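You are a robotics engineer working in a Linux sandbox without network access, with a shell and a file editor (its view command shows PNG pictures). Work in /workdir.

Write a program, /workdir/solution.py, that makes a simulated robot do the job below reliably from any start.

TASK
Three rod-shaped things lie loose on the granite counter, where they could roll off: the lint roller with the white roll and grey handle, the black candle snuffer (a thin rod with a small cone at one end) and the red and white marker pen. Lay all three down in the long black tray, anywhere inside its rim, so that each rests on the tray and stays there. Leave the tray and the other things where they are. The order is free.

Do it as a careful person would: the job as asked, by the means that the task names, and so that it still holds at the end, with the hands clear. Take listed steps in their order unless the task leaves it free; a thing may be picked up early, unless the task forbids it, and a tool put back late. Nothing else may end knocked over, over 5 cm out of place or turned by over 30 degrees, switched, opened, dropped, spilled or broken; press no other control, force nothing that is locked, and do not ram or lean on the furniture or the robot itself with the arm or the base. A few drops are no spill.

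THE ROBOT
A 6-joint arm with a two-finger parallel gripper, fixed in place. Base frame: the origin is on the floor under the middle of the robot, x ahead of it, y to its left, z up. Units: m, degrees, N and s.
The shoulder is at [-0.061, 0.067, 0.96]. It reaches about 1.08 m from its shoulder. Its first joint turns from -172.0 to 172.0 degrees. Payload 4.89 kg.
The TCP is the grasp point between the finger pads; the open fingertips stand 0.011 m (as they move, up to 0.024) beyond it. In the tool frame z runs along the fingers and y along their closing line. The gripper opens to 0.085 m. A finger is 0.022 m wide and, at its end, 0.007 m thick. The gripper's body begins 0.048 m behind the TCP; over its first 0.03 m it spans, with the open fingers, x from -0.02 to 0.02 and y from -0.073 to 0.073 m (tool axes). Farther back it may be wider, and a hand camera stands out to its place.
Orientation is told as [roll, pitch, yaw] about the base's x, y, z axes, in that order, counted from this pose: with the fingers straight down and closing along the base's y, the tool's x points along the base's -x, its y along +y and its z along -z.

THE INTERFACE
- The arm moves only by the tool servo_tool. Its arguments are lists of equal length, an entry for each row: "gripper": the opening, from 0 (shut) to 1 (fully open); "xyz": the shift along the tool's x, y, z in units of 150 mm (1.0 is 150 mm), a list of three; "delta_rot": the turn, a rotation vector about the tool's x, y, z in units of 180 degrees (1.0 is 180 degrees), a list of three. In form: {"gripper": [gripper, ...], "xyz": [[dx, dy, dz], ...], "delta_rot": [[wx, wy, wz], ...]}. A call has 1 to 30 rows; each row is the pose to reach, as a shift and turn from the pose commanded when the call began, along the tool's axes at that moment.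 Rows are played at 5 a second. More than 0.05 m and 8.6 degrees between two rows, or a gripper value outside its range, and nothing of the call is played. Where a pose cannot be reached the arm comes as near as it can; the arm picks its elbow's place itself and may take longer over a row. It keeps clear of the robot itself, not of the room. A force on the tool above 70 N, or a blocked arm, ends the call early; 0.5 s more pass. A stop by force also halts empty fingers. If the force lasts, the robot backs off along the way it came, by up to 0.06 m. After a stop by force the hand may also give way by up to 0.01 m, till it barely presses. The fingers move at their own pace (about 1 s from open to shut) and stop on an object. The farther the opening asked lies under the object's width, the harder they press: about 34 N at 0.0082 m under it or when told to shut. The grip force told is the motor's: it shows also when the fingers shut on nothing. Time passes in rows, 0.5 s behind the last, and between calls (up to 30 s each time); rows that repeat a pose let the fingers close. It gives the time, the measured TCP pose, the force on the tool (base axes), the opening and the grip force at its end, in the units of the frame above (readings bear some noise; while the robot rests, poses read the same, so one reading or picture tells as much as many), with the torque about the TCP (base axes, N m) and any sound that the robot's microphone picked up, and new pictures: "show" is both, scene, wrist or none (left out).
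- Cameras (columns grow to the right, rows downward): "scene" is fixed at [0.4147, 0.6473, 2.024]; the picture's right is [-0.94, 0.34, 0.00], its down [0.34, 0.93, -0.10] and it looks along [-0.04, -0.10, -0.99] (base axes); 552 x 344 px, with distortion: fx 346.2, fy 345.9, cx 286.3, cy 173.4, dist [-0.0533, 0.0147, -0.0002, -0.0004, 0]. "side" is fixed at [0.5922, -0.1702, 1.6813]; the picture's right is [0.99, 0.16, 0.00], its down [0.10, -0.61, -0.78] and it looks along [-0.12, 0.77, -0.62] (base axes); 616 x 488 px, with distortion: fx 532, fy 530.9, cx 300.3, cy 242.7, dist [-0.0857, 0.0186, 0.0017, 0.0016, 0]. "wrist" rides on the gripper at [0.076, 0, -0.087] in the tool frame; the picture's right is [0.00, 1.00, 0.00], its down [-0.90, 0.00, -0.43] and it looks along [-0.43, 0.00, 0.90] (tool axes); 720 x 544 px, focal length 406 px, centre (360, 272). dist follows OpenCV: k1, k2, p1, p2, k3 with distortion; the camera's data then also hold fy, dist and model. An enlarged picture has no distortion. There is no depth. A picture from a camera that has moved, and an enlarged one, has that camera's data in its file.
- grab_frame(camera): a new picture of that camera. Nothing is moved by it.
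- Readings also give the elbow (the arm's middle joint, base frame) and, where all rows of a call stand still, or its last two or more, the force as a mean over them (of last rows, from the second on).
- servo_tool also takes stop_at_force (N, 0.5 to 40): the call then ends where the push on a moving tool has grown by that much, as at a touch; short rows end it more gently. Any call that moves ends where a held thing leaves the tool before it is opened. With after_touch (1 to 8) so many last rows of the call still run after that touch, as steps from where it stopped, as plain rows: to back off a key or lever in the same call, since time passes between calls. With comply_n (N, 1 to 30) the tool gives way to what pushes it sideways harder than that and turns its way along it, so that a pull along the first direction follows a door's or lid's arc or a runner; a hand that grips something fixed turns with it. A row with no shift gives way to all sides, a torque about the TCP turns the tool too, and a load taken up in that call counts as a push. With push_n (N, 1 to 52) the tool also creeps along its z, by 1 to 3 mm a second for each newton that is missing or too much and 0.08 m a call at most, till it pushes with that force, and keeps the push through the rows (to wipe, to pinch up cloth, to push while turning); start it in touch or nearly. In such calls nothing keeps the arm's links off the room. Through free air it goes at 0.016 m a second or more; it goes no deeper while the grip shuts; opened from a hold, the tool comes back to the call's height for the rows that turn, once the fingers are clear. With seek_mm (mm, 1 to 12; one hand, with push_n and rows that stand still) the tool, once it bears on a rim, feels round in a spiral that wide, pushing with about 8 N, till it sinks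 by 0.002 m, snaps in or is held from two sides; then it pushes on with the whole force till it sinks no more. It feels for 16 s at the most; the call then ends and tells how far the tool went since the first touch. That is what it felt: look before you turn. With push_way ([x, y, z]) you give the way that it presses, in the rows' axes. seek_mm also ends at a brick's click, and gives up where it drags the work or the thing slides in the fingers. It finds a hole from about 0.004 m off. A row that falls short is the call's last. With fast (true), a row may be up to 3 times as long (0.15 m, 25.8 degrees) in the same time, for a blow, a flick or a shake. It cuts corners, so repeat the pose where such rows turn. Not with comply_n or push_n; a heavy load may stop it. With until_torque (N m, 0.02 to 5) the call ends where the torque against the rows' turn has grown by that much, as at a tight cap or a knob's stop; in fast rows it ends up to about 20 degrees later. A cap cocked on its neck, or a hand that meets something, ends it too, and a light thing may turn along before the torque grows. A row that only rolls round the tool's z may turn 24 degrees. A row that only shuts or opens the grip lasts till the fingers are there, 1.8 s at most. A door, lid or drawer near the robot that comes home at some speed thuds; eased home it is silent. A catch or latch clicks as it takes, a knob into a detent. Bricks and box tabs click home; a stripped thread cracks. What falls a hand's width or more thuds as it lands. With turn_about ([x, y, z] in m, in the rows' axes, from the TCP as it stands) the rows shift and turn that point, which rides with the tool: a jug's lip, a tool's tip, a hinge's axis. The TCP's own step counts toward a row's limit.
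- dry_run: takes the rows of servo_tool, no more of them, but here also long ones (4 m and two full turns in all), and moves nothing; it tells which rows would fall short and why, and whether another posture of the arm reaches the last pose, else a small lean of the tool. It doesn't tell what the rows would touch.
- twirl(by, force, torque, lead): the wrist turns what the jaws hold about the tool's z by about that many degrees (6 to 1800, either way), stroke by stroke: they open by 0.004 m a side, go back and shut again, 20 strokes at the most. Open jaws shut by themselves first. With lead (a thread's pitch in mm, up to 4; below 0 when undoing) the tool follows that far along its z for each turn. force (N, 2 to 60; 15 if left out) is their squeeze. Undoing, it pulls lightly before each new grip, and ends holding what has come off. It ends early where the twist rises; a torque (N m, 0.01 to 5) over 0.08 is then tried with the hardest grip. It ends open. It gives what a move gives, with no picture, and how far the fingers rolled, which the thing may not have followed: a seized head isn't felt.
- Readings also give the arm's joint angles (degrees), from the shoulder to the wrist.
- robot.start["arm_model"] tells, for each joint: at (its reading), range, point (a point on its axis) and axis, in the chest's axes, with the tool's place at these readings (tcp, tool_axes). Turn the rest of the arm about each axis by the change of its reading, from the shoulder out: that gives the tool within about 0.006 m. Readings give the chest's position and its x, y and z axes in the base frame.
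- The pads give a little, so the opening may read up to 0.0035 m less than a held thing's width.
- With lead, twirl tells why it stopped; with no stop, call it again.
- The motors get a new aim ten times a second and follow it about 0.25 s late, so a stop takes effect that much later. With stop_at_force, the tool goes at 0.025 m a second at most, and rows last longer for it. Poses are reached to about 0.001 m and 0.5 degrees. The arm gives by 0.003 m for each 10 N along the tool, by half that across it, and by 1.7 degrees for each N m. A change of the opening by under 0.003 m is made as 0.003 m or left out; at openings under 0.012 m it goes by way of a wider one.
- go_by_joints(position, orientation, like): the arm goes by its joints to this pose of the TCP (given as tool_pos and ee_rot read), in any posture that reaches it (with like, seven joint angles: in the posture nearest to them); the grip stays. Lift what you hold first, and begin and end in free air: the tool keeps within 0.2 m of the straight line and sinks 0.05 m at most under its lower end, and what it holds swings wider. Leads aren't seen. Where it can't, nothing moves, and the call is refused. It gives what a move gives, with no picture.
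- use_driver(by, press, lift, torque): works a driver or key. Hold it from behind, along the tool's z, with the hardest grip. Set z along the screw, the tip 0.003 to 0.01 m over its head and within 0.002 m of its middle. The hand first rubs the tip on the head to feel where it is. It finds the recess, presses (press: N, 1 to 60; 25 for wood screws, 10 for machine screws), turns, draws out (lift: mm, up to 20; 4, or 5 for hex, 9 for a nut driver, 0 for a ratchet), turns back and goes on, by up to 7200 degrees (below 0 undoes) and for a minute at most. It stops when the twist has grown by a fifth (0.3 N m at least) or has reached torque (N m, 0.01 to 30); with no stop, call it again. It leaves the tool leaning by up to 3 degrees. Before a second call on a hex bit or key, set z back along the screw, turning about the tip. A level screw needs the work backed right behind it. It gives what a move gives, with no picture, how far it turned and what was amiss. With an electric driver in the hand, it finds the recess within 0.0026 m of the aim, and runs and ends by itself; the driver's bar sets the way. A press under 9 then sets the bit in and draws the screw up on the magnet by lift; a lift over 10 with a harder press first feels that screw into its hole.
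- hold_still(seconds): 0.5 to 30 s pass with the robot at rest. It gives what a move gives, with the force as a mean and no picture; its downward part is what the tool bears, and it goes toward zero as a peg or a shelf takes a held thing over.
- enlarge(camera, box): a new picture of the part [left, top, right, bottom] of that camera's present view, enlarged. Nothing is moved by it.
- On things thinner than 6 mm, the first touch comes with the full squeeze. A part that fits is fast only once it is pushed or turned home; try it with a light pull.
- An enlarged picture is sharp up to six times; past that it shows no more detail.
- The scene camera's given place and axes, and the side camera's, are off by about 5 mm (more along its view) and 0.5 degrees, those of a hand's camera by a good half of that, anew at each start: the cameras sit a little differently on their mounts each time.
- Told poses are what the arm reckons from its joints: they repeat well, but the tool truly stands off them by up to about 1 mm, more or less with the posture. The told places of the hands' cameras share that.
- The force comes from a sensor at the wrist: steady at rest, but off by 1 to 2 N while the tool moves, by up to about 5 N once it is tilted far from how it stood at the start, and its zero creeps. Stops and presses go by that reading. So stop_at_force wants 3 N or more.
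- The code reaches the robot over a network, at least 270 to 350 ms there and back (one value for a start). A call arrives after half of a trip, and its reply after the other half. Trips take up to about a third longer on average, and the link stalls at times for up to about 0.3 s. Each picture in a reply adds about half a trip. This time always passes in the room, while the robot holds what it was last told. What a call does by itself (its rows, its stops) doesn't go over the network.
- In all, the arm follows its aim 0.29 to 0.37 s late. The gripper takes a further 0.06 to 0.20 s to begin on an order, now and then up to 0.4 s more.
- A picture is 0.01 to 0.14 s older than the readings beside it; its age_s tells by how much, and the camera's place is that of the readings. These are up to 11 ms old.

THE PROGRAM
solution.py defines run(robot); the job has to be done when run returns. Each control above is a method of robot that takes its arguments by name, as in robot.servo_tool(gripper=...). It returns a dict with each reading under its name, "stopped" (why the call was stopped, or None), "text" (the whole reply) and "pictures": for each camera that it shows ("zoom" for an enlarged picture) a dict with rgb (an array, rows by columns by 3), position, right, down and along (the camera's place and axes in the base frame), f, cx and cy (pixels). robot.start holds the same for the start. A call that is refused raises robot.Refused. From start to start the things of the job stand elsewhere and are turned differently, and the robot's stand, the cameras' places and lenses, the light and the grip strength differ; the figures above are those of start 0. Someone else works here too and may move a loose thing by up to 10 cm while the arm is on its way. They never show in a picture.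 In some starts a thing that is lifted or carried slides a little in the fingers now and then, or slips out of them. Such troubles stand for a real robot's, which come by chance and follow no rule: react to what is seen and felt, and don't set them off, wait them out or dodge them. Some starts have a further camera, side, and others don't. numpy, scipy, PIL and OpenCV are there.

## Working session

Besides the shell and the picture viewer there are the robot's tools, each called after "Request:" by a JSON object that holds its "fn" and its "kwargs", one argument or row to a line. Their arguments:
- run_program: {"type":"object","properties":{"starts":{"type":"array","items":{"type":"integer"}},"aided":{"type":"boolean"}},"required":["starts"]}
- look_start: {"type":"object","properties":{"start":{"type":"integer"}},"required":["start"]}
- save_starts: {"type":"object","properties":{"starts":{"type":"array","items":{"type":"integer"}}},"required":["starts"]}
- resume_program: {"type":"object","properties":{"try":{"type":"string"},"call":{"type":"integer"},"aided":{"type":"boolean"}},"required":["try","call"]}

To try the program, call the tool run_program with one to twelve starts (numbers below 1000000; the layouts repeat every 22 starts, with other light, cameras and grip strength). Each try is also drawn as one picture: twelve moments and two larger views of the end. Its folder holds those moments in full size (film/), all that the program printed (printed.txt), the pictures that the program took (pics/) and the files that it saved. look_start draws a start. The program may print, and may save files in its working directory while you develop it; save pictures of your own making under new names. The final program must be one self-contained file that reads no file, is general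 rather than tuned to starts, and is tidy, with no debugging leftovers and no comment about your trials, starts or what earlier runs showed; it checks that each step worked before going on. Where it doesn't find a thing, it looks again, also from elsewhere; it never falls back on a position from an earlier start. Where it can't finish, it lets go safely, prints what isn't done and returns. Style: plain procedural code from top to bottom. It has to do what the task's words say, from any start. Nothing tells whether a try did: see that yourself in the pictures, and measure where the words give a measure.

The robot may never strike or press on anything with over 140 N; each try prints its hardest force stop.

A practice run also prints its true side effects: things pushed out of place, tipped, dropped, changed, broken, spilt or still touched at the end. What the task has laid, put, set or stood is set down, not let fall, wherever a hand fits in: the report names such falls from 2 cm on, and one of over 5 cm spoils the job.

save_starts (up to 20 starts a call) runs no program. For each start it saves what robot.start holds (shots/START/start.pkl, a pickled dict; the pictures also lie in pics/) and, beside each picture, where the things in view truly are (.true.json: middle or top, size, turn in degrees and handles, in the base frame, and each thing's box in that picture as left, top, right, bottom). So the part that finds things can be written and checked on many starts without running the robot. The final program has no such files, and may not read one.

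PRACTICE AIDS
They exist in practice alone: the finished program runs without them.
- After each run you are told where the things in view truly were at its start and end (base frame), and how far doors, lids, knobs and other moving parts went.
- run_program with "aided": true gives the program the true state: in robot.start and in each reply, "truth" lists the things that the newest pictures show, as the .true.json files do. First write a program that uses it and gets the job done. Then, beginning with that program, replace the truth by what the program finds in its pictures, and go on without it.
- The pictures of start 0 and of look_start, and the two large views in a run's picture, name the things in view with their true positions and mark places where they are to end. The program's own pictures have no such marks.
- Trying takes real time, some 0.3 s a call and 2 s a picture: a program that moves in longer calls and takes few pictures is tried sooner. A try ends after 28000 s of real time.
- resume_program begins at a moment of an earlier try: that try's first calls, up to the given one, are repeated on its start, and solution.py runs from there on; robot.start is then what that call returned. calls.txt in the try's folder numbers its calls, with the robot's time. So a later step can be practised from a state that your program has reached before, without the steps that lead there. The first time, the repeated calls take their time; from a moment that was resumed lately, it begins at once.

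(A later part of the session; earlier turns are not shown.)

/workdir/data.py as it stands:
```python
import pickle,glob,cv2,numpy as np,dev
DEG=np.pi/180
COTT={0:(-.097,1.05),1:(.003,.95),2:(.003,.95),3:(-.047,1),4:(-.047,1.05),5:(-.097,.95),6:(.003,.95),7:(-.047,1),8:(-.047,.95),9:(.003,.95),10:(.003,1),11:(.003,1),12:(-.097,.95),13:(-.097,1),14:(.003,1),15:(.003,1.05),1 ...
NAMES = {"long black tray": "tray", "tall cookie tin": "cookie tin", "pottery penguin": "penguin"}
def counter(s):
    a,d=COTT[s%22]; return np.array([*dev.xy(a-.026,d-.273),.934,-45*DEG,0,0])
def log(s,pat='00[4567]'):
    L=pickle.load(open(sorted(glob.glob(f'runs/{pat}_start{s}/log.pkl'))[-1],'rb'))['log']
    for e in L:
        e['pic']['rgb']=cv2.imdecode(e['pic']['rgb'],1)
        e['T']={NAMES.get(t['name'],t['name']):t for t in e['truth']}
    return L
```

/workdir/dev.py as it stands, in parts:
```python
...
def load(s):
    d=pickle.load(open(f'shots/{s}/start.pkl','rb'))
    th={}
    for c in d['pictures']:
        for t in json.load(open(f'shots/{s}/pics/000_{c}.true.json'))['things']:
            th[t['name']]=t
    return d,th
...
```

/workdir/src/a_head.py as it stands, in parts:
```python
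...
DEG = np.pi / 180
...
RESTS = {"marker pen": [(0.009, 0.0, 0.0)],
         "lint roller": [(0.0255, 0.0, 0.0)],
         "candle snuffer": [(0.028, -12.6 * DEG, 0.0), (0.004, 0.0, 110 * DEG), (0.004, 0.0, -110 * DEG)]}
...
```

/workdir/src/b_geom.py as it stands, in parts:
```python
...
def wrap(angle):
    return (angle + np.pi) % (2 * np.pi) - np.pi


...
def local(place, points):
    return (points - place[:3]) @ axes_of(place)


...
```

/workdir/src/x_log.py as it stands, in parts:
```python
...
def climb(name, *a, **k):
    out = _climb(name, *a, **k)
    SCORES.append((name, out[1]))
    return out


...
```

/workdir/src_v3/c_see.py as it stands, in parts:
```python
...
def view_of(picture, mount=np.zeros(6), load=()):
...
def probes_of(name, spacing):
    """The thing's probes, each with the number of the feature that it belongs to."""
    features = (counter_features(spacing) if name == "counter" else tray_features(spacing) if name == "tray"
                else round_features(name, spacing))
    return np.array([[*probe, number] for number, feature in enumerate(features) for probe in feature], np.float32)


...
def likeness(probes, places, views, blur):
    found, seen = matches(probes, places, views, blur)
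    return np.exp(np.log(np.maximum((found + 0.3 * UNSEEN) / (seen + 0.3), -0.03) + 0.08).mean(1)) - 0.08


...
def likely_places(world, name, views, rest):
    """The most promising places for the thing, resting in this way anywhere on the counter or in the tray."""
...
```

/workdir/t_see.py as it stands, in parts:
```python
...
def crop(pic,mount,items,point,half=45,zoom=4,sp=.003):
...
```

```bash
cd /workdir && for s in 0 3 5 9; do echo == $s; cut -c1-330 runs/009_start$s/trace.txt; done
```

```text
== 0
 [21.0] survey  -> pics 0-5 cook [-296.  123.    0.] [0. 0. 0.]; peng [246. 173.   0.] [0. 0. 0.]; tray [264.  74.   0.] [0. 0. 0.]; mark [-49.  65.   9.] [-127.    0.    0.]; cand [-223.   64.   28.] [ -1. -13.   0.]; lint [-130.  173.   25.] [0. 0. 0.] scores cook 0.54 peng 0.43 tray 0.62 mark 0.71 cand 0.66 lint 0.72 | gap 0.
 [21.0] next_plan  -> marker pen c=6.9 grip [0.     0.     0.     0.     0.0164] gap 0.035 pose [0.4733 0.7169 0.9594 3.2889 0.     0.    ] slot [ 0.1053 -0.018 ] h 0.040 | gap 0.0851 F [-0.1, 0.5, -0.1] z 1.1933 cpu 2.9
  [36.4] unchanged marker pen -> True pic 5 cook 0.22/0.25 peng 0.20/0.22 tray 0.31/0.31 mark 0.61/0.61 cand 0.33/0.40 lint 0.55/0.55 | gap 0.0851 F [-0.5, -1.0, -0.2] z 1.0489 cpu 0.6
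  [45.2] unchanged marker pen -> True pic 6 cook 0.20/0.20 peng 0.20/0.20 tray 0.20/0.27 mark 0.53/0.51 cand 0.20/0.27 lint 0.32/0.30 | gap 0.0353 F [-0.6, -0.4, -1.1] z 0.9597 cpu 0.6
  [48.3] unchanged marker pen -> True pic 7 cook 0.20/0.20 peng 0.20/0.20 tray 0.20/0.24 mark 0.51/0.52 cand 0.20/0.29 lint 0.32/0.30 | gap 0.0164 F [-0.8, -0.4, -1.2] z 0.9598 cpu 0.5
 [48.3] take  -> True | gap 0.0164 F [-0.8, -0.4, -1.2] z 0.9598 cpu 1.8
  [56.4] unchanged held marker pen -> True pic 8 cook 0.20/0.20 peng 0.22/0.26 tray 0.40/0.41 cand 0.20/0.20 lint 0.20/0.20 | gap 0.0164 F [-0.4, 0.5, -0.6] z 0.9987 cpu 0.5
      stopped: stopped in row 12: the force on the tool changed by as much  [-0.2, -0.8, -0.3] short by [ 0.0002  0.0002 -0.0125]
  [63.4] set_down  -> True | gap 0.0164 F [-0.2, -0.8, -0.3] z 0.9639 cpu 0.0
  [70.0] unchanged marker pen -> True pic 9 cook 0.20/0.20 peng 0.20/0.25 tray 0.47/0.48 mark 0.58/0.58 cand 0.20/0.20 lint 0.20/0.20 | gap 0.0851 F [-0.8, -0.7, -0.9] z 1.0537 cpu 0.6
 [70.0] lay  -> True | gap 0.0851 F [-0.8, -0.7, -0.9] z 1.0537 cpu 1.1
 [70.0] next_plan  -> candle snuffer c=5.4 grip [ 0.015   3.1416 -0.1222 -0.1745  0.0059] gap 0.022 pose [ 0.3603  0.828   0.9711  2.3736 -0.1222 -0.1745] slot [0.0653 0.03  ] h 0.046 | gap 0.0851 F [-0.8, -0.7, -0.9] z 1.0537 cpu 0.8
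  [76.5] unchanged candle snuffer -> True pic 10 cook 0.39/0.40 peng 0.20/0.20 tray 0.20/0.20 mark 0.20/0.20 cand 0.59/0.59 lint 0.46/0.46 | gap 0.0851 F [-0.1, -0.6, -0.3] z 1.0603 cpu 0.6
  [85.1] unchanged candle snuffer -> True pic 11 cook 0.20/0.23 peng 0.20/0.20 tray 0.20/0.20 mark 0.20/0.20 cand 0.49/0.49 lint 0.31/0.31 | gap 0.0223 F [-0.2, -1.3, 0.2] z 0.9707 cpu 0.6
  [88.2] unchanged candle snuffer -> True pic 12 cook 0.22/0.24 peng 0.20/0.20 tray 0.20/0.20 mark 0.20/0.20 cand 0.44/0.43 lint 0.32/0.32 | gap 0.0049 F [-0.5, -1.2, 0.2] z 0.9706 cpu 0.6
 [88.2] take  -> True | gap 0.0049 F [-0.5, -1.2, 0.2] z 0.9706 cpu 1.8
  [99.2] unchanged held candle snuffer -> True pic 13 cook 0.20/0.20 peng 0.21/0.27 tray 0.33/0.33 mark 0.51/0.42 lint 0.20/0.21 | gap 0.0049 F [0.0, -0.4, -0.2] z 1.0092 cpu 0.6
      stopped: stopped in row 14: the force on the tool changed by as much  [0.2, -0.7, 0.3] short by [-0.0002 -0.0004 -0.0113]
  [106.7] set_down  -> True | gap 0.0049 F [0.2, -0.7, 0.3] z 0.9744 cpu 0.0
  [113.5] unchanged candle snuffer -> True pic 14 cook 0.20/0.20 peng 0.32/0.34 tray 0.45/0.46 mark 0.58/0.58 cand 0.55/0.54 lint 0.24/0.25 | gap 0.0851 F [0.3, -0.3, -0.5] z 1.0625 cpu 0.6
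 [113.5] lay  -> True | gap 0.0851 F [0.3, -0.3, -0.5] z 1.0625 cpu 1.2
 [113.5] next_plan  -> lint roller c=3.2 grip [ 0.03    3.1416 -0.3665 -0.1745  0.0085] gap 0.070 pose [ 0.5128  0.8265  0.9673  2.3578 -0.3665 -0.1745] slot [-0.0581  0.006 ] h 0.041 | gap 0.0851 F [0.3, -0.3, -0.5] z 1.0625 cpu 0.5
  [121.0] unchanged lint roller -> True pic 15 cook 0.35/0.35 peng 0.20/0.20 tray 0.20/0.25 mark 0.20/0.20 cand 0.20/0.20 lint 0.51/0.51 | gap 0.0851 F [0.7, -1.3, -0.2] z 1.0495 cpu 0.6
  [128.9] unchanged lint roller -> True pic 16 cook 0.20/0.20 peng 0.20/0.20 tray 0.20/0.23 mark 0.20/0.20 cand 0.20/0.20 lint 0.37/0.38 | gap 0.0704 F [0.1, -1.4, 0.2] z 0.9671 cpu 0.5
  [132.4] unchanged lint roller -> True pic 17 cook 0.20/0.23 peng 0.20/0.20 tray 0.20/0.23 mark 0.20/0.20 cand 0.20/0.20 lint 0.36/0.36 | gap 0.0511 F [-0.1, -0.7, 0.2] z 0.967 cpu 0.6
 [132.4] take  -> True | gap 0.0511 F [-0.1, -0.7, 0.2] z 0.967 cpu 1.8
  [148.3] unchanged held lint roller -> True pic 18 cook 0.20/0.20 peng 0.21/0.24 tray 0.36/0.36 mark 0.29/0.35 cand 0.20/0.41 | gap 0.0511 F [0.1, -0.3, -1.6] z 1.0079 cpu 0.5
      stopped: stopped in row 5: the force on the tool changed by as much a [-1.0, -0.6, -0.4] short by [-0.0001 -0.0001 -0.0201]
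  [154.0] set_down  -> True | gap 0.0511 F [-1.0, -0.6, -0.4] z 0.98 cpu 0.0
  [160.0] unchanged lint roller -> True pic 19 cook 0.20/0.20 peng 0.26/0.21 tray 0.43/0.44 mark 0.58/0.57 cand 0.48/0.51 lint 0.50/0.49 | gap 0.0851 F [-0.4, -0.8, -1.0] z 1.0688 cpu 0.6
 [160.0] lay  -> True | gap 0.0851 F [-0.4, -0.8, -1.0] z 1.0688 cpu 1.2
 [160.0] next_plan  -> None | gap 0.0851 F [-0.4, -0.8, -1.0] z 1.0688 cpu 0.0
 [181.9] survey  -> pics 20-25 cook [-296.  123.    0.] [0. 0. 0.]; peng [245. 172.   0.] [0. 0. 0.]; tray [264.  74.   0.] [180.   0.   0.]; mark [370.  56.  13.] [-174.    0.    0.]; cand [331. 105.  32.] [ -4. -13.   0.]; lint [208.  79.  29.] [180.   0.   0.] scores cook 0.50 peng 0.41 tray 0.63 mark 0.63 cand 0.59 lint 0.65
 [181.9] next_plan  -> None | gap 0.0851 F [0.1, -0.6, 0.0] z 1.1938 cpu 0.0
== 3
 [20.7] survey  -> pics 0-5 cook [-300.  123.    0.] [0. 0. 0.]; peng [241. 173.   0.] [0. 0. 0.]; tray [103. 156.   0.] [88.  0.  0.]; mark [-15. 149.   9.] [-67.   0.   0.]; cand [-145.   36.   28.] [174. -13.   0.]; lint [-132.  247.   25.] [-91.   0.   0.] scores cook 0.58 peng 0.39 tray 0.62 mark 0.64 cand 0.61 lint 0.53 | 
 [20.7] next_plan  -> marker pen c=9.7 grip [ 0.      3.1416  0.     -0.5236  0.0215] gap 0.035 pose [ 0.5492  0.6744  0.9617  1.1831  0.     -0.5236] slot [0.1052 0.018 ] h 0.040 | gap 0.085 F [-0.1, -0.1, 0.3] z 1.1942 cpu 2.2
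  [37.9] unchanged marker pen -> True pic 5 cook 0.32/0.32 peng 0.20/0.20 tray 0.38/0.38 mark 0.60/0.60 cand 0.32/0.28 lint 0.46/0.46 | gap 0.085 F [0.6, -1.0, -0.2] z 1.0393 cpu 0.6
  [46.1] unchanged marker pen -> True pic 6 cook 0.20/0.24 peng 0.20/0.20 tray 0.28/0.35 mark 0.47/0.47 cand 0.20/0.26 lint 0.25/0.29 | gap 0.0355 F [0.7, -0.9, 0.1] z 0.9616 cpu 0.6
  [49.2] unchanged marker pen -> True pic 7 cook 0.20/0.25 peng 0.20/0.20 tray 0.32/0.32 mark 0.44/0.45 cand 0.20/0.28 lint 0.27/0.32 | gap 0.0168 F [0.3, -0.6, 0.0] z 0.9616 cpu 0.6
 [49.2] take  -> True | gap 0.0168 F [0.3, -0.6, 0.0] z 0.9616 cpu 1.8
  [55.2] unchanged held marker pen -> True pic 8 cook 0.20/0.20 peng 0.20/0.20 tray 0.37/0.37 cand 0.20/0.20 lint 0.20/0.20 | gap 0.0168 F [0.1, -0.4, -0.2] z 1.0025 cpu 0.5
      stopped: stopped in row 13: the force on the tool changed by as much  [0.0, -0.3, 0.7] short by [-0.0004 -0.0004 -0.0121]
  [62.3] set_down  -> True | gap 0.0168 F [0.0, -0.3, 0.7] z 0.9658 cpu 0.0
  [68.8] unchanged marker pen -> True pic 9 cook 0.20/0.20 peng 0.20/0.23 tray 0.47/0.46 mark 0.60/0.54 cand 0.20/0.24 lint 0.21/0.21 | gap 0.085 F [0.1, 0.1, 0.5] z 1.0432 cpu 0.6
 [68.8] lay  -> True | gap 0.085 F [0.1, 0.1, 0.5] z 1.0432 cpu 1.2
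 [68.8] next_plan  -> candle snuffer c=5.7 grip [ 0.015   0.      0.     -0.3491  0.0059] gap 0.022 pose [ 0.3736  0.7059  0.9709  2.2569  0.     -0.3491] slot [ 0.0653 -0.03  ] h 0.046 | gap 0.085 F [0.1, 0.1, 0.5] z 1.0432 cpu 0.8
  [75.1] unchanged candle snuffer -> True pic 10 cook 0.35/0.35 peng 0.20/0.20 tray 0.20/0.29 mark 0.20/0.20 cand 0.52/0.53 lint 0.36/0.36 | gap 0.085 F [1.1, -0.4, -0.7] z 1.0552 cpu 0.6
  [83.5] unchanged candle snuffer -> True pic 11 cook 0.20/0.24 peng 0.20/0.20 tray 0.20/0.27 mark 0.20/0.20 cand 0.42/0.42 lint 0.20/0.24 | gap 0.0222 F [0.7, -0.2, -0.8] z 0.9708 cpu 0.6
  [86.7] unchanged candle snuffer -> True pic 12 cook 0.20/0.25 peng 0.20/0.20 tray 0.20/0.27 mark 0.20/0.20 cand 0.36/0.37 lint 0.20/0.23 | gap 0.0043 F [0.7, -0.2, -0.7] z 0.9708 cpu 0.6
 [86.7] take  -> True | gap 0.0043 F [0.7, -0.2, -0.7] z 0.9708 cpu 1.9
  [96.6] unchanged held candle snuffer -> True pic 13 cook 0.20/0.20 peng 0.19/0.21 tray 0.37/0.38 mark 0.47/0.47 lint 0.20/0.20 | gap 0.0043 F [-0.1, -0.4, 0.2] z 1.0097 cpu 0.5
      stopped: stopped in row 15: the force on the tool changed by as much  [-0.1, -0.7, 1.6] short by [-0.0003  0.0003 -0.009 ]
  [104.2] set_down  -> True | gap 0.0043 F [-0.1, -0.7, 1.6] z 0.9719 cpu 0.0
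  [110.7] unchanged candle snuffer -> True pic 14 cook 0.20/0.20 peng 0.28/0.35 tray 0.49/0.49 mark 0.62/0.62 cand 0.52/0.53 lint 0.21/0.21 | gap 0.085 F [0.1, -0.3, 0.0] z 1.0563 cpu 0.6
 [110.7] lay  -> True | gap 0.085 F [0.1, -0.3, 0.0] z 1.0563 cpu 1.2
 [110.7] next_plan  -> lint roller c=3.0 grip [ 0.03    3.1416  0.     -0.3491  0.0018] gap 0.070 pose [ 0.5177  0.815   0.9612  0.7666  0.     -0.3491] slot [-0.0581 -0.    ] h 0.041 | gap 0.085 F [0.1, -0.3, 0.0] z 1.0563 cpu 0.3
  [115.0] unchanged lint roller -> True pic 15 cook 0.26/0.25 peng 0.20/0.20 tray 0.28/0.28 mark 0.41/0.42 cand 0.20/0.32 lint 0.42/0.42 | gap 0.085 F [0.3, -0.5, 0.8] z 1.0463 cpu 0.6
  [122.9] unchanged lint roller -> False pic 16 cook 0.20/0.20 peng 0.20/0.20 tray 0.20/0.26 mark 0.20/0.21 cand 0.20/0.23 lint 0.18/0.24 | gap 0.0698 F [0.4, -0.8, 0.7] z 0.9614 cpu 0.6
 [129.7] take  -> False | gap 0.085 F [0.0, -0.2, 0.5] z 1.0458 cpu 1.2
 [149.4] survey  -> pics 17-22 cook [-300.  123.    0.] [0. 0. 0.]; peng [241. 173.   0.] [0. 0. 0.]; tray [104. 156.   0.] [88.  0.  0.]; mark [ 89. 263.  13.] [-98.   0.   0.]; cand [136. 216.  32.] [ 91. -13.   0.]; lint [-132.  247.   25.] [-91.   0.   0.] scores cook 0.53 peng 0.39 tray 0.60 mark 0.58 cand 0.56 lint 0.55 | 
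 [149.4] next_plan  -> lint roller c=2.5 grip [ 0.03    3.1416  0.2443 -0.3491  0.0063] gap 0.070 pose [ 0.5177  0.8132  0.9652  0.7728  0.2443 -0.3491] slot [-0.0581  0.    ] h 0.040 | gap 0.085 F [0.0, 0.3, 0.2] z 1.1937 cpu 0.3
  [159.3] unchanged lint roller -> True pic 22 cook 0.33/0.33 peng 0.20/0.20 tray 0.20/0.28 mark 0.20/0.26 cand 0.20/0.26 lint 0.45/0.44 | gap 0.085 F [0.6, -0.6, -0.2] z 1.0456 cpu 0.6
  [167.2] unchanged lint roller -> True pic 23 cook 0.20/0.23 peng 0.20/0.20 tray 0.20/0.27 mark 0.20/0.21 cand 0.20/0.23 lint 0.25/0.25 | gap 0.0698 F [0.7, -0.2, 0.2] z 0.9656 cpu 0.6
  [170.8] unchanged lint roller -> True pic 24 cook 0.20/0.23 peng 0.20/0.20 tray 0.20/0.27 mark 0.20/0.21 cand 0.20/0.23 lint 0.24/0.24 | gap 0.0515 F [1.0, 0.4, 2.4] z 0.9658 cpu 0.6
 [170.8] take  -> True | gap 0.0515 F [1.0, 0.4, 2.4] z 0.9658 cpu 1.8
      stopped: stopped in row 6: the held thing left the tool; the commande [0.5, -0.3, -0.1] short by [ 0.0322 -0.1486  0.0011]
 [182.3] lay  -> False | gap 0.085 F [0.6, -0.2, -0.4] z 1.0882 cpu 0.0
 [201.1] survey  -> pics 25-30 cook [-301.  123.    0.] [0. 0. 0.]; peng [241. 172.   0.] [0. 0. 0.]; tray [103. 156.   0.] [88.  0.  0.]; mark [ 89. 262.  13.] [-99.   0.   0.]; cand [135. 216.  32.] [ 90. -13.   0.]; lint [-71. 222.  25.] [-90.   0.   0.] scores cook 0.52 peng 0.38 tray 0.61 mark 0.61 cand 0.58 lint 0.53 | gap
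 [201.1] next_plan  -> lint roller c=2.7 grip [ 0.03    3.1416  0.1222 -0.1745  0.0018] gap 0.070 pose [ 0.5432  0.7537  0.9613  0.7791  0.1222 -0.1745] slot [-0.0581  0.    ] h 0.041 | gap 0.085 F [0.3, -0.3, 0.3] z 1.1948 cpu 0.3
  [214.0] unchanged lint roller -> True pic 30 cook 0.20/0.20 peng 0.20/0.20 tray 0.28/0.29 mark 0.41/0.40 cand 0.20/0.31 lint 0.40/0.40 | gap 0.085 F [0.8, -0.1, -0.1] z 1.0477 cpu 0.7
  [221.8] unchanged lint roller -> True pic 31 cook 0.20/0.20 peng 0.20/0.20 tray 0.20/0.26 mark 0.20/0.21 cand 0.20/0.24 lint 0.23/0.24 | gap 0.0698 F [0.9, -0.2, 0.1] z 0.9616 cpu 0.6
  [224.8] unchanged lint roller -> True pic 32 cook 0.20/0.20 peng 0.20/0.20 tray 0.20/0.23 mark 0.20/0.21 cand 0.20/0.21 lint 0.24/0.25 | gap 0.0515 F [0.6, 0.1, 0.2] z 0.9618 cpu 0.6
 [224.8] take  -> True | gap 0.0515 F [0.6, 0.1, 0.2] z 0.9618 cpu 1.9
  [231.4] unchanged held lint roller -> True pic 33 cook 0.20/0.20 peng 0.20/0.21 tray 0.35/0.35 mark 0.20/0.29 cand 0.20/0.36 | gap 0.0515 F [0.7, 0.1, -1.6] z 1.0027 cpu 0.5
      stopped: stopped in row 12: the force on the tool changed by as much  [0.7, 0.1, 0.8] short by [-0.0003 -0.0002 -0.0124]
  [238.3] set_down  -> True | gap 0.0515 F [0.7, 0.1, 0.8] z 0.9657 cpu 0.0
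  [244.6] unchanged lint roller -> True pic 34 cook 0.20/0.20 peng 0.22/0.22 tray 0.47/0.47 mark 0.55/0.55 cand 0.54/0.54 lint 0.46/0.47 | gap 0.085 F [0.7, -0.2, -0.1] z 1.0538 cpu 0.6
 [244.6] lay  -> True | gap 0.085 F [0.7, -0.2, -0.1] z 1.0538 cpu 1.2
 [244.6] next_plan  -> None | gap 0.085 F [0.7, -0.2, -0.1] z 1.0538 cpu 0.0
 [264.3] survey  -> pics 35-40 cook [-300.  123.    0.] [0. 0. 0.]; peng [242. 172.   0.] [0. 0. 0.]; tray [102. 156.   0.] [87.  0.  0.]; mark [ 89. 262.  13.] [-99.   0.   0.]; cand [135. 216.  32.] [ 91. -13.   0.]; lint [100.  99.  29.] [-95.   0.   0.] scores cook 0.54 peng 0.40 tray 0.61 mark 0.55 cand 0.54 lint 0.60 | gap
 [264.3] next_plan  -> None | gap 0.085 F [0.1, 0.1, 0.1] z 1.1945 cpu 0.0
== 5
 [21.1] survey  -> pics 0-5 cook [-290.  121.    0.] [0. 0. 0.]; peng [251. 173.   0.] [0. 0. 0.]; tray [271.  75.   0.] [0. 0. 0.]; mark [ 21. 133.   9.] [103.   0.   0.]; cand [-216.   63.   28.] [ -0. -13.   0.]; lint [-90. 206.  25.] [-67.   0.   0.] scores cook 0.56 peng 0.43 tray 0.64 mark 0.73 cand 0.69 lint 0.57 | gap 0.
 [21.1] next_plan  -> marker pen c=6.9 grip [-0.036   0.      0.      0.      0.0164] gap 0.035 pose [0.4807 0.6162 0.9594 1.0065 0.     0.    ] slot [0.1053 0.018 ] h 0.040 | gap 0.0852 F [0.2, 0.4, -0.4] z 1.194 cpu 2.8
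  [34.2] unchanged marker pen -> True pic 5 cook 0.20/0.23 peng 0.20/0.23 tray 0.40/0.38 mark 0.62/0.63 cand 0.34/0.34 lint 0.43/0.41 | gap 0.0852 F [0.1, -0.3, 0.3] z 1.049 cpu 0.6
  [42.5] unchanged marker pen -> False pic 6 cook 0.20/0.20 peng 0.20/0.23 tray 0.34/0.34 mark 0.16/0.44 | gap 0.0356 F [0.0, -0.3, 0.7] z 0.9593 cpu 0.4
 [49.9] take  -> False | gap 0.0852 F [-0.1, -0.1, -0.5] z 1.0496 cpu 1.1
 [69.4] survey  -> pics 7-12 cook [-290.  121.    0.] [0. 0. 0.]; peng [251. 173.   0.] [0. 0. 0.]; tray [271.  75.   0.] [0. 0. 0.]; mark [ 13. 175.   9.] [-77.   0.   0.]; cand [-217.   63.   28.] [ -0. -13.   0.]; lint [-91. 206.  25.] [-67.   0.   0.] scores cook 0.57 peng 0.42 tray 0.65 mark 0.39 cand 0.67 lint 0.59 | gap 0
 [69.4] next_plan  -> marker pen c=6.8 grip [ 0.      3.1416  0.1222 -0.1745  0.0201] gap 0.035 pose [ 0.5245  0.6775  0.9626  1.0151  0.1222 -0.1745] slot [0.1052 0.018 ] h 0.040 | gap 0.0852 F [0.3, 0.7, -0.3] z 1.1946 cpu 2.5
  [83.1] unchanged marker pen -> True pic 12 cook 0.20/0.22 peng 0.20/0.20 tray 0.33/0.33 mark 0.34/0.40 cand 0.33/0.34 lint 0.36/0.36 | gap 0.0852 F [0.4, -0.6, 0.3] z 1.0516 cpu 0.6
  [91.5] unchanged marker pen -> True pic 13 cook 0.20/0.20 peng 0.20/0.20 tray 0.27/0.27 mark 0.37/0.42 cand 0.20/0.22 lint 0.33/0.33 | gap 0.0352 F [0.3, -0.3, 0.4] z 0.9624 cpu 0.6
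  [94.7] unchanged marker pen -> True pic 14 cook 0.20/0.20 peng 0.20/0.20 tray 0.27/0.27 mark 0.38/0.41 cand 0.20/0.21 lint 0.34/0.34 | gap 0.0168 F [0.6, -0.2, 0.5] z 0.9625 cpu 0.5
 [94.7] take  -> True | gap 0.0168 F [0.6, -0.2, 0.5] z 0.9625 cpu 1.8
  [106.6] unchanged held marker pen -> True pic 15 cook 0.20/0.20 peng 0.20/0.29 tray 0.40/0.38 cand 0.20/0.20 lint 0.20/0.20 | gap 0.0168 F [-0.2, 0.1, -0.1] z 1.0027 cpu 0.5
      stopped: stopped in row 12: the force on the tool changed by as much  [0.5, -0.1, 1.1] short by [ 0.0001  0.     -0.0127]
  [113.7] set_down  -> True | gap 0.0168 F [0.5, -0.1, 1.1] z 0.9673 cpu 0.0
  [120.7] unchanged marker pen -> True pic 16 cook 0.20/0.20 peng 0.29/0.26 tray 0.57/0.57 mark 0.33/0.34 cand 0.20/0.25 lint 0.20/0.28 | gap 0.0852 F [0.5, -0.1, 0.0] z 1.0554 cpu 0.6
 [120.7] lay  -> True | gap 0.0852 F [0.5, -0.1, 0.0] z 1.0554 cpu 1.2
 [120.7] next_plan  -> candle snuffer c=3.9 grip [ 0.015   3.1416  0.     -0.1745  0.0059] gap 0.022 pose [ 0.2935  0.7541  0.9711  2.3458  0.     -0.1745] slot [ 0.0653 -0.03  ] h 0.046 | gap 0.0852 F [0.5, -0.1, 0.0] z 1.0554 cpu 0.7
  [127.2] unchanged candle snuffer -> True pic 17 cook 0.40/0.40 peng 0.20/0.20 tray 0.20/0.20 mark 0.20/0.20 cand 0.60/0.59 lint 0.30/0.30 | gap 0.0852 F [0.0, -0.4, 0.6] z 1.0584 cpu 0.7
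  [136.1] unchanged candle snuffer -> True pic 18 cook 0.20/0.24 peng 0.20/0.20 tray 0.20/0.20 mark 0.20/0.20 cand 0.50/0.51 lint 0.20/0.23 | gap 0.0216 F [0.1, -0.3, 0.9] z 0.9717 cpu 0.5
  [139.2] unchanged candle snuffer -> True pic 19 cook 0.20/0.26 peng 0.20/0.20 tray 0.20/0.20 mark 0.20/0.20 cand 0.47/0.47 lint 0.20/0.23 | gap 0.0048 F [-0.2, -0.4, 0.8] z 0.9716 cpu 0.6
 [139.2] take  -> True | gap 0.0048 F [-0.2, -0.4, 0.8] z 0.9716 cpu 1.9
  [148.7] unchanged held candle snuffer -> True pic 20 cook 0.20/0.20 peng 0.26/0.26 tray 0.35/0.35 mark 0.31/0.31 lint 0.20/0.20 | gap 0.0048 F [-0.6, 0.4, 0.0] z 1.0098 cpu 0.6
      stopped: stopped in row 12: the force on the tool changed by as much  [-0.1, 0.0, 1.1] short by [-0.0001 -0.     -0.0124]
  [155.9] set_down  -> True | gap 0.0048 F [-0.1, 0.0, 1.1] z 0.9755 cpu 0.0
  [163.1] unchanged candle snuffer -> True pic 21 cook 0.20/0.20 peng 0.20/0.32 tray 0.48/0.48 mark 0.33/0.33 cand 0.53/0.53 lint 0.27/0.27 | gap 0.0852 F [-0.3, 0.0, 0.4] z 1.0639 cpu 0.6
 [163.1] lay  -> True | gap 0.0852 F [-0.3, 0.0, 0.4] z 1.0639 cpu 1.2
 [163.1] next_plan  -> lint roller c=2.1 grip [ 0.03    3.1416 -0.2443 -0.1745  0.005 ] gap 0.070 pose [ 0.4603  0.7483  0.9643  1.1896 -0.2443 -0.1745] slot [-0.0581 -0.    ] h 0.041 | gap 0.0852 F [-0.3, 0.0, 0.4] z 1.0639 cpu 0.4
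  [168.8] unchanged lint roller -> True pic 22 cook 0.21/0.20 peng 0.20/0.20 tray 0.21/0.28 mark 0.20/0.20 cand 0.20/0.20 lint 0.44/0.44 | gap 0.0852 F [0.7, 0.1, -1.0] z 1.0489 cpu 0.6
  [176.6] unchanged lint roller -> True pic 23 cook 0.20/0.20 peng 0.20/0.20 tray 0.20/0.25 mark 0.20/0.20 cand 0.20/0.20 lint 0.33/0.33 | gap 0.07 F [0.3, 0.6, -0.8] z 0.9646 cpu 0.6
  [179.8] unchanged lint roller -> True pic 24 cook 0.20/0.21 peng 0.20/0.20 tray 0.20/0.27 mark 0.20/0.20 cand 0.20/0.20 lint 0.32/0.24 | gap 0.0516 F [0.4, 0.5, -0.7] z 0.9638 cpu 0.6
 [179.8] take  -> True | gap 0.0516 F [0.4, 0.5, -0.7] z 0.9638 cpu 1.9
  [191.1] unchanged held lint roller -> True pic 25 cook 0.20/0.20 peng 0.21/0.23 tray 0.35/0.35 mark 0.21/0.29 cand 0.20/0.40 | gap 0.0512 F [-0.2, 0.6, -1.6] z 1.0045 cpu 0.5
      stopped: stopped in row 11: the force on the tool changed by as much  [0.2, 0.3, -1.6] short by [ 0.0002 -0.0003 -0.0137]
  [197.9] set_down  -> True | gap 0.0512 F [0.2, 0.3, -1.6] z 0.9701 cpu 0.0
  [204.4] unchanged lint roller -> True pic 26 cook 0.20/0.20 peng 0.22/0.22 tray 0.46/0.47 mark 0.40/0.43 cand 0.56/0.47 lint 0.49/0.49 | gap 0.0852 F [0.5, 0.3, -0.7] z 1.0585 cpu 0.6
 [204.4] lay  -> True | gap 0.0852 F [0.5, 0.3, -0.7] z 1.0585 cpu 1.2
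 [204.4] next_plan  -> None | gap 0.0852 F [0.5, 0.3, -0.7] z 1.0585 cpu 0.0
 [226.7] survey  -> pics 27-32 cook [-290.  121.    0.] [0. 0. 0.]; peng [251. 173.   0.] [0. 0. 0.]; tray [270.  75.   0.] [-180.    0.    0.]; mark [358.  96.  13.] [173.   0.   0.]; cand [337.  45.  32.] [  4. -13.   0.]; lint [213.  75.  29.] [177.   0.   0.] scores cook 0.56 peng 0.42 tray 0.69 mark 0.62 cand 0.58 lint 0.71
 [226.7] next_plan  -> None | gap 0.0852 F [0.0, 0.3, -0.2] z 1.1937 cpu 0.0
== 9
 [21.5] survey  -> pics 0-5 cook [-281.  123.    0.] [0. 0. 0.]; peng [262. 173.   0.] [0. 0. 0.]; tray [279.  74.   0.] [-1.  0.  0.]; mark [ 22. 138.   9.] [71.  0.  0.]; cand [-208.   64.   28.] [ -1. -13.   0.]; lint [-52. 134.  25.] [91.  0.  0.] scores cook 0.46 peng 0.41 tray 0.63 mark 0.75 cand 0.69 lint 0.70 | gap 0.085
 [21.5] next_plan  -> marker pen c=6.4 grip [0.018  0.     0.1222 0.     0.0182] gap 0.035 pose [0.5916 0.5834 0.9611 0.4524 0.1222 0.    ] slot [ 0.1052 -0.018 ] h 0.040 | gap 0.0853 F [-0.3, -0.6, 0.5] z 1.1944 cpu 2.7
  [34.9] unchanged marker pen -> True pic 5 cook 0.20/0.20 peng 0.20/0.24 tray 0.36/0.38 mark 0.64/0.64 cand 0.20/0.24 lint 0.53/0.53 | gap 0.0853 F [0.0, -0.8, 0.2] z 1.0497 cpu 0.6
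  [43.2] unchanged marker pen -> True pic 6 cook 0.20/0.20 peng 0.20/0.23 tray 0.28/0.31 mark 0.59/0.60 cand 0.20/0.24 lint 0.42/0.44 | gap 0.0351 F [0.4, -0.2, -0.1] z 0.9617 cpu 0.6
  [46.1] unchanged marker pen -> True pic 7 cook 0.20/0.20 peng 0.20/0.23 tray 0.32/0.31 mark 0.60/0.60 cand 0.20/0.23 lint 0.45/0.45 | gap 0.0197 F [0.4, -0.2, 0.0] z 0.9617 cpu 0.6
 [46.1] take  -> True | gap 0.0197 F [0.4, -0.2, 0.0] z 0.9617 cpu 1.7
  [56.9] unchanged held marker pen -> True pic 8 cook 0.20/0.20 peng 0.20/0.22 tray 0.34/0.36 cand 0.20/0.20 lint 0.20/0.20 | gap 0.0197 F [-0.9, 0.5, 0.0] z 1.0007 cpu 0.6
      stopped: stopped in row 12: the force on the tool changed by as much  [0.2, 0.2, 1.0] short by [ 0.0004 -0.0001 -0.013 ]
  [64.2] set_down  -> True | gap 0.0197 F [0.2, 0.2, 1.0] z 0.9661 cpu 0.0
  [70.8] unchanged marker pen -> True pic 9 cook 0.20/0.20 peng 0.20/0.23 tray 0.47/0.48 mark 0.61/0.61 cand 0.20/0.20 lint 0.20/0.20 | gap 0.0853 F [-0.1, -0.4, -0.2] z 1.0549 cpu 0.6
 [70.8] lay  -> True | gap 0.0853 F [-0.1, -0.4, -0.2] z 1.0549 cpu 1.2
 [70.8] next_plan  -> candle snuffer c=4.0 grip [ 0.015   3.1416  0.     -0.1745  0.0059] gap 0.022 pose [ 0.371   0.6766  0.9711  2.3437  0.     -0.1745] slot [0.0653 0.03  ] h 0.056 | gap 0.0853 F [-0.1, -0.4, -0.2] z 1.0549 cpu 1.1
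  [79.7] unchanged candle snuffer -> True pic 10 cook 0.38/0.38 peng 0.20/0.20 tray 0.20/0.20 mark 0.20/0.20 cand 0.58/0.58 lint 0.20/0.25 | gap 0.0853 F [0.6, 0.1, -0.5] z 1.0626 cpu 0.6
  [88.4] unchanged candle snuffer -> True pic 11 cook 0.24/0.24 peng 0.20/0.20 tray 0.20/0.20 mark 0.20/0.20 cand 0.49/0.50 lint 0.20/0.23 | gap 0.0223 F [0.0, 0.0, 0.4] z 0.9705 cpu 0.6
  [91.6] unchanged candle snuffer -> True pic 12 cook 0.20/0.24 peng 0.20/0.20 tray 0.20/0.20 mark 0.20/0.20 cand 0.44/0.44 lint 0.20/0.22 | gap 0.0049 F [-0.1, -0.1, 0.4] z 0.9706 cpu 0.6
 [91.6] take  -> True | gap 0.0049 F [-0.1, -0.1, 0.4] z 0.9706 cpu 1.9
  [103.4] unchanged held candle snuffer -> True pic 13 cook 0.20/0.20 peng 0.20/0.27 tray 0.31/0.31 mark 0.57/0.57 lint 0.20/0.22 | gap 0.0049 F [0.2, 0.4, -1.0] z 1.0209 cpu 0.5
      stopped: stopped in row 14: the force on the tool changed by as much  [0.6, 0.8, 0.0] short by [-0.0002  0.0001 -0.0116]
  [111.3] set_down  -> True | gap 0.0049 F [0.6, 0.8, 0.0] z 0.9747 cpu 0.0
  [118.5] unchanged candle snuffer -> True pic 14 cook 0.20/0.20 peng 0.37/0.32 tray 0.49/0.49 mark 0.58/0.58 cand 0.57/0.57 lint 0.16/0.22 | gap 0.0853 F [0.1, 0.0, -1.3] z 1.0632 cpu 0.6
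 [118.5] lay  -> True | gap 0.0853 F [0.1, 0.0, -1.3] z 1.0632 cpu 1.2
 [118.5] next_plan  -> lint roller c=1.9 grip [ 0.03    0.     -0.2443 -0.1745  0.005 ] gap 0.070 pose [ 0.5387  0.6485  0.9643  0.8025 -0.2443 -0.1745] slot [-0.0581  0.    ] h 0.041 | gap 0.0853 F [0.1, 0.0, -1.3] z 1.0632 cpu 0.4
  [129.9] unchanged lint roller -> True pic 15 cook 0.20/0.20 peng 0.20/0.20 tray 0.32/0.36 mark 0.20/0.20 cand 0.20/0.29 lint 0.55/0.56 | gap 0.0853 F [-0.3, -0.9, 0.1] z 1.0508 cpu 0.6
  [138.2] unchanged lint roller -> True pic 16 cook 0.20/0.20 peng 0.20/0.21 tray 0.20/0.27 mark 0.20/0.20 cand 0.20/0.20 lint 0.41/0.41 | gap 0.0705 F [-0.8, -0.4, 0.6] z 0.964 cpu 0.6
  [141.4] unchanged lint roller -> True pic 17 cook 0.20/0.20 peng 0.20/0.21 tray 0.20/0.29 mark 0.20/0.20 cand 0.20/0.20 lint 0.38/0.37 | gap 0.0516 F [-1.1, -0.5, 0.6] z 0.9642 cpu 0.7
 [141.4] take  -> True | gap 0.0516 F [-1.1, -0.5, 0.6] z 0.9642 cpu 2.0
  [149.3] unchanged held lint roller -> True pic 18 cook 0.20/0.20 peng 0.19/0.24 tray 0.33/0.34 mark 0.20/0.23 cand 0.28/0.33 | gap 0.0516 F [0.4, 0.5, -1.7] z 1.0038 cpu 0.5
      stopped: stopped in row 11: the force on the tool changed by as much  [0.3, -1.0, 0.5] short by [ 0.0004  0.0001 -0.0122]
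  [156.3] set_down  -> True | gap 0.0516 F [0.3, -1.0, 0.5] z 0.9686 cpu 0.0
  [162.7] unchanged lint roller -> True pic 19 cook 0.20/0.20 peng 0.27/0.28 tray 0.39/0.40 mark 0.20/0.20 cand 0.30/0.34 lint 0.50/0.51 | gap 0.0853 F [-0.2, -0.2, -0.5] z 1.0572 cpu 0.6
 [162.7] lay  -> True | gap 0.0853 F [-0.2, -0.2, -0.5] z 1.0572 cpu 1.2
 [162.7] next_plan  -> None | gap 0.0853 F [-0.2, -0.2, -0.5] z 1.0572 cpu 0.0
 [185.3] survey  -> pics 20-25 cook [-281.  123.    0.] [0. 0. 0.]; peng [262. 172.   0.] [0. 0. 0.]; tray [279.  74.   0.] [0. 0. 0.]; mark [383.  55.  13.] [6. 0. 0.]; cand [345. 104.  32.] [ -4. -13.   0.]; lint [221.  76.  29.] [-177.    0.    0.] scores cook 0.48 peng 0.42 tray 0.65 mark 0.73 cand 0.63 lint 0.72 | gap 0.085
 [185.3] next_plan  -> None | gap 0.0853 F [-0.3, 0.2, 0.4] z 1.1937 cpu 0.0
```

View /workdir/runs/009_start3/film.png

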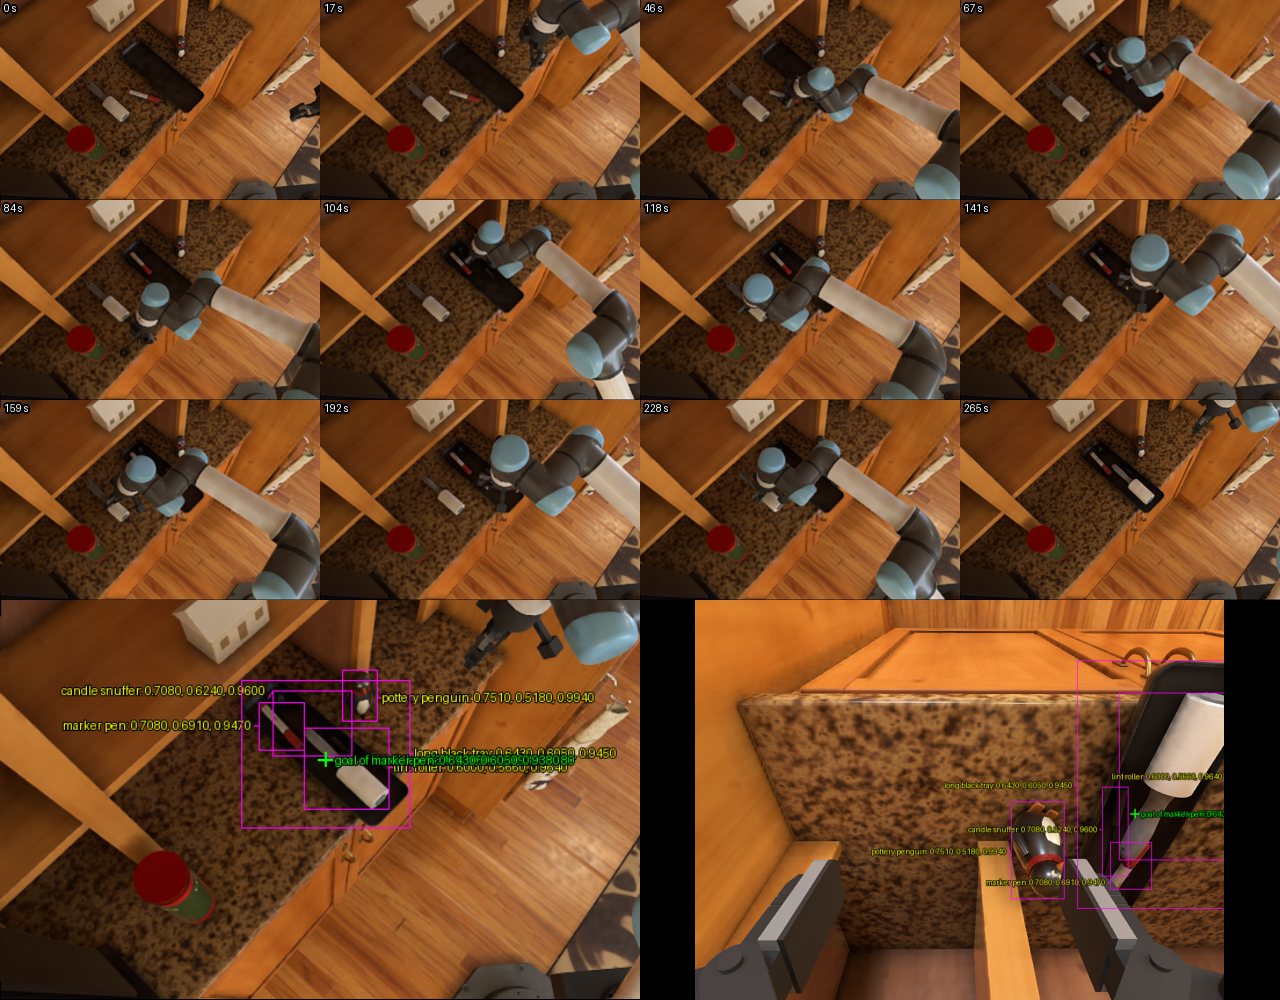

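```bash
cd /workdir && cat > rl.py <<'E'
exec(open('t_see.py').read())
exec(''.join(open(f'src/{f}.py').read() for f in ('d_plan','e_move','f_job')))
import sys,glob
def runlog(d):
    D=pickle.load(open(glob.glob(f'runs/{d}/log.pkl')[0],'rb'))
    for e in D['log']: e['pic']['rgb']=cv2.imdecode(e['pic']['rgb'],1)
    return D['log'],D['mount'],D['world']
def cf(w,p): c=w['counter']; return f"{(local(c,p[:3])*1000).round()} {(np.r_[wrap(p[3]-c[3]),p[4],wrap(p[5])]/DEG).round()}"
E
cat > w32.py <<'E'
exec(open('rl.py').read())
L,M,_=runlog('009_start5'); W=L[12]['world']; n='marker pen'
V=[view_of(e['pic'],M) for e in L[7:12]]
p=W[n]
for q in (p,p+[0,0,0,np.pi,0,0]):
    r,s=climb(n,q[None],V); print(cf(W,r),s, likeness(probes_of(n,.04),r[None],V,.008))
G=likely_places(W,n,V,RESTS[n][0])
for g,s in zip(G[:10],likeness(probes_of(n,.04),G,V,.008)): print(cf(W,g),s)
ims=[crop(e['pic'],M,[(n,p)],p[:3],half=100,zoom=1.6) for e in L[7:12]+L[12:15]]
cv2.imwrite('v/a.png',np.vstack([np.hstack(ims[:4]),np.hstack(ims[4:])]))
E
python w32.py
```

```text
[ 13. 176.   9.] [-77.   0.   0.] 0.38576812 [0.252]
[  9. 193.   9.] [103.   0.   0.] 0.7429585 [0.209]
[ 14. 182.   9.] [-80.   0.   0.] 0.23613943
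[-350.    0.    9.] [10.  0.  0.] 0.23177688
[392.   0.   9.] [-180.    0.    0.] 0.23304652
[252.  -0.   9.] [-180.    0.    0.] 0.23043732
[350.   0.   9.] [-180.    0.    0.] 0.23033191
[294.  -0.   9.] [0. 0. 0.] 0.22847067
[392.   0.   9.] [0. 0. 0.] 0.23302336
[252.  -0.   9.] [0. 0. 0.] 0.22701235
[350.   0.   9.] [0. 0. 0.] 0.22623406
[224.  -0.   9.] [-180.    0.    0.] 0.22571369
```

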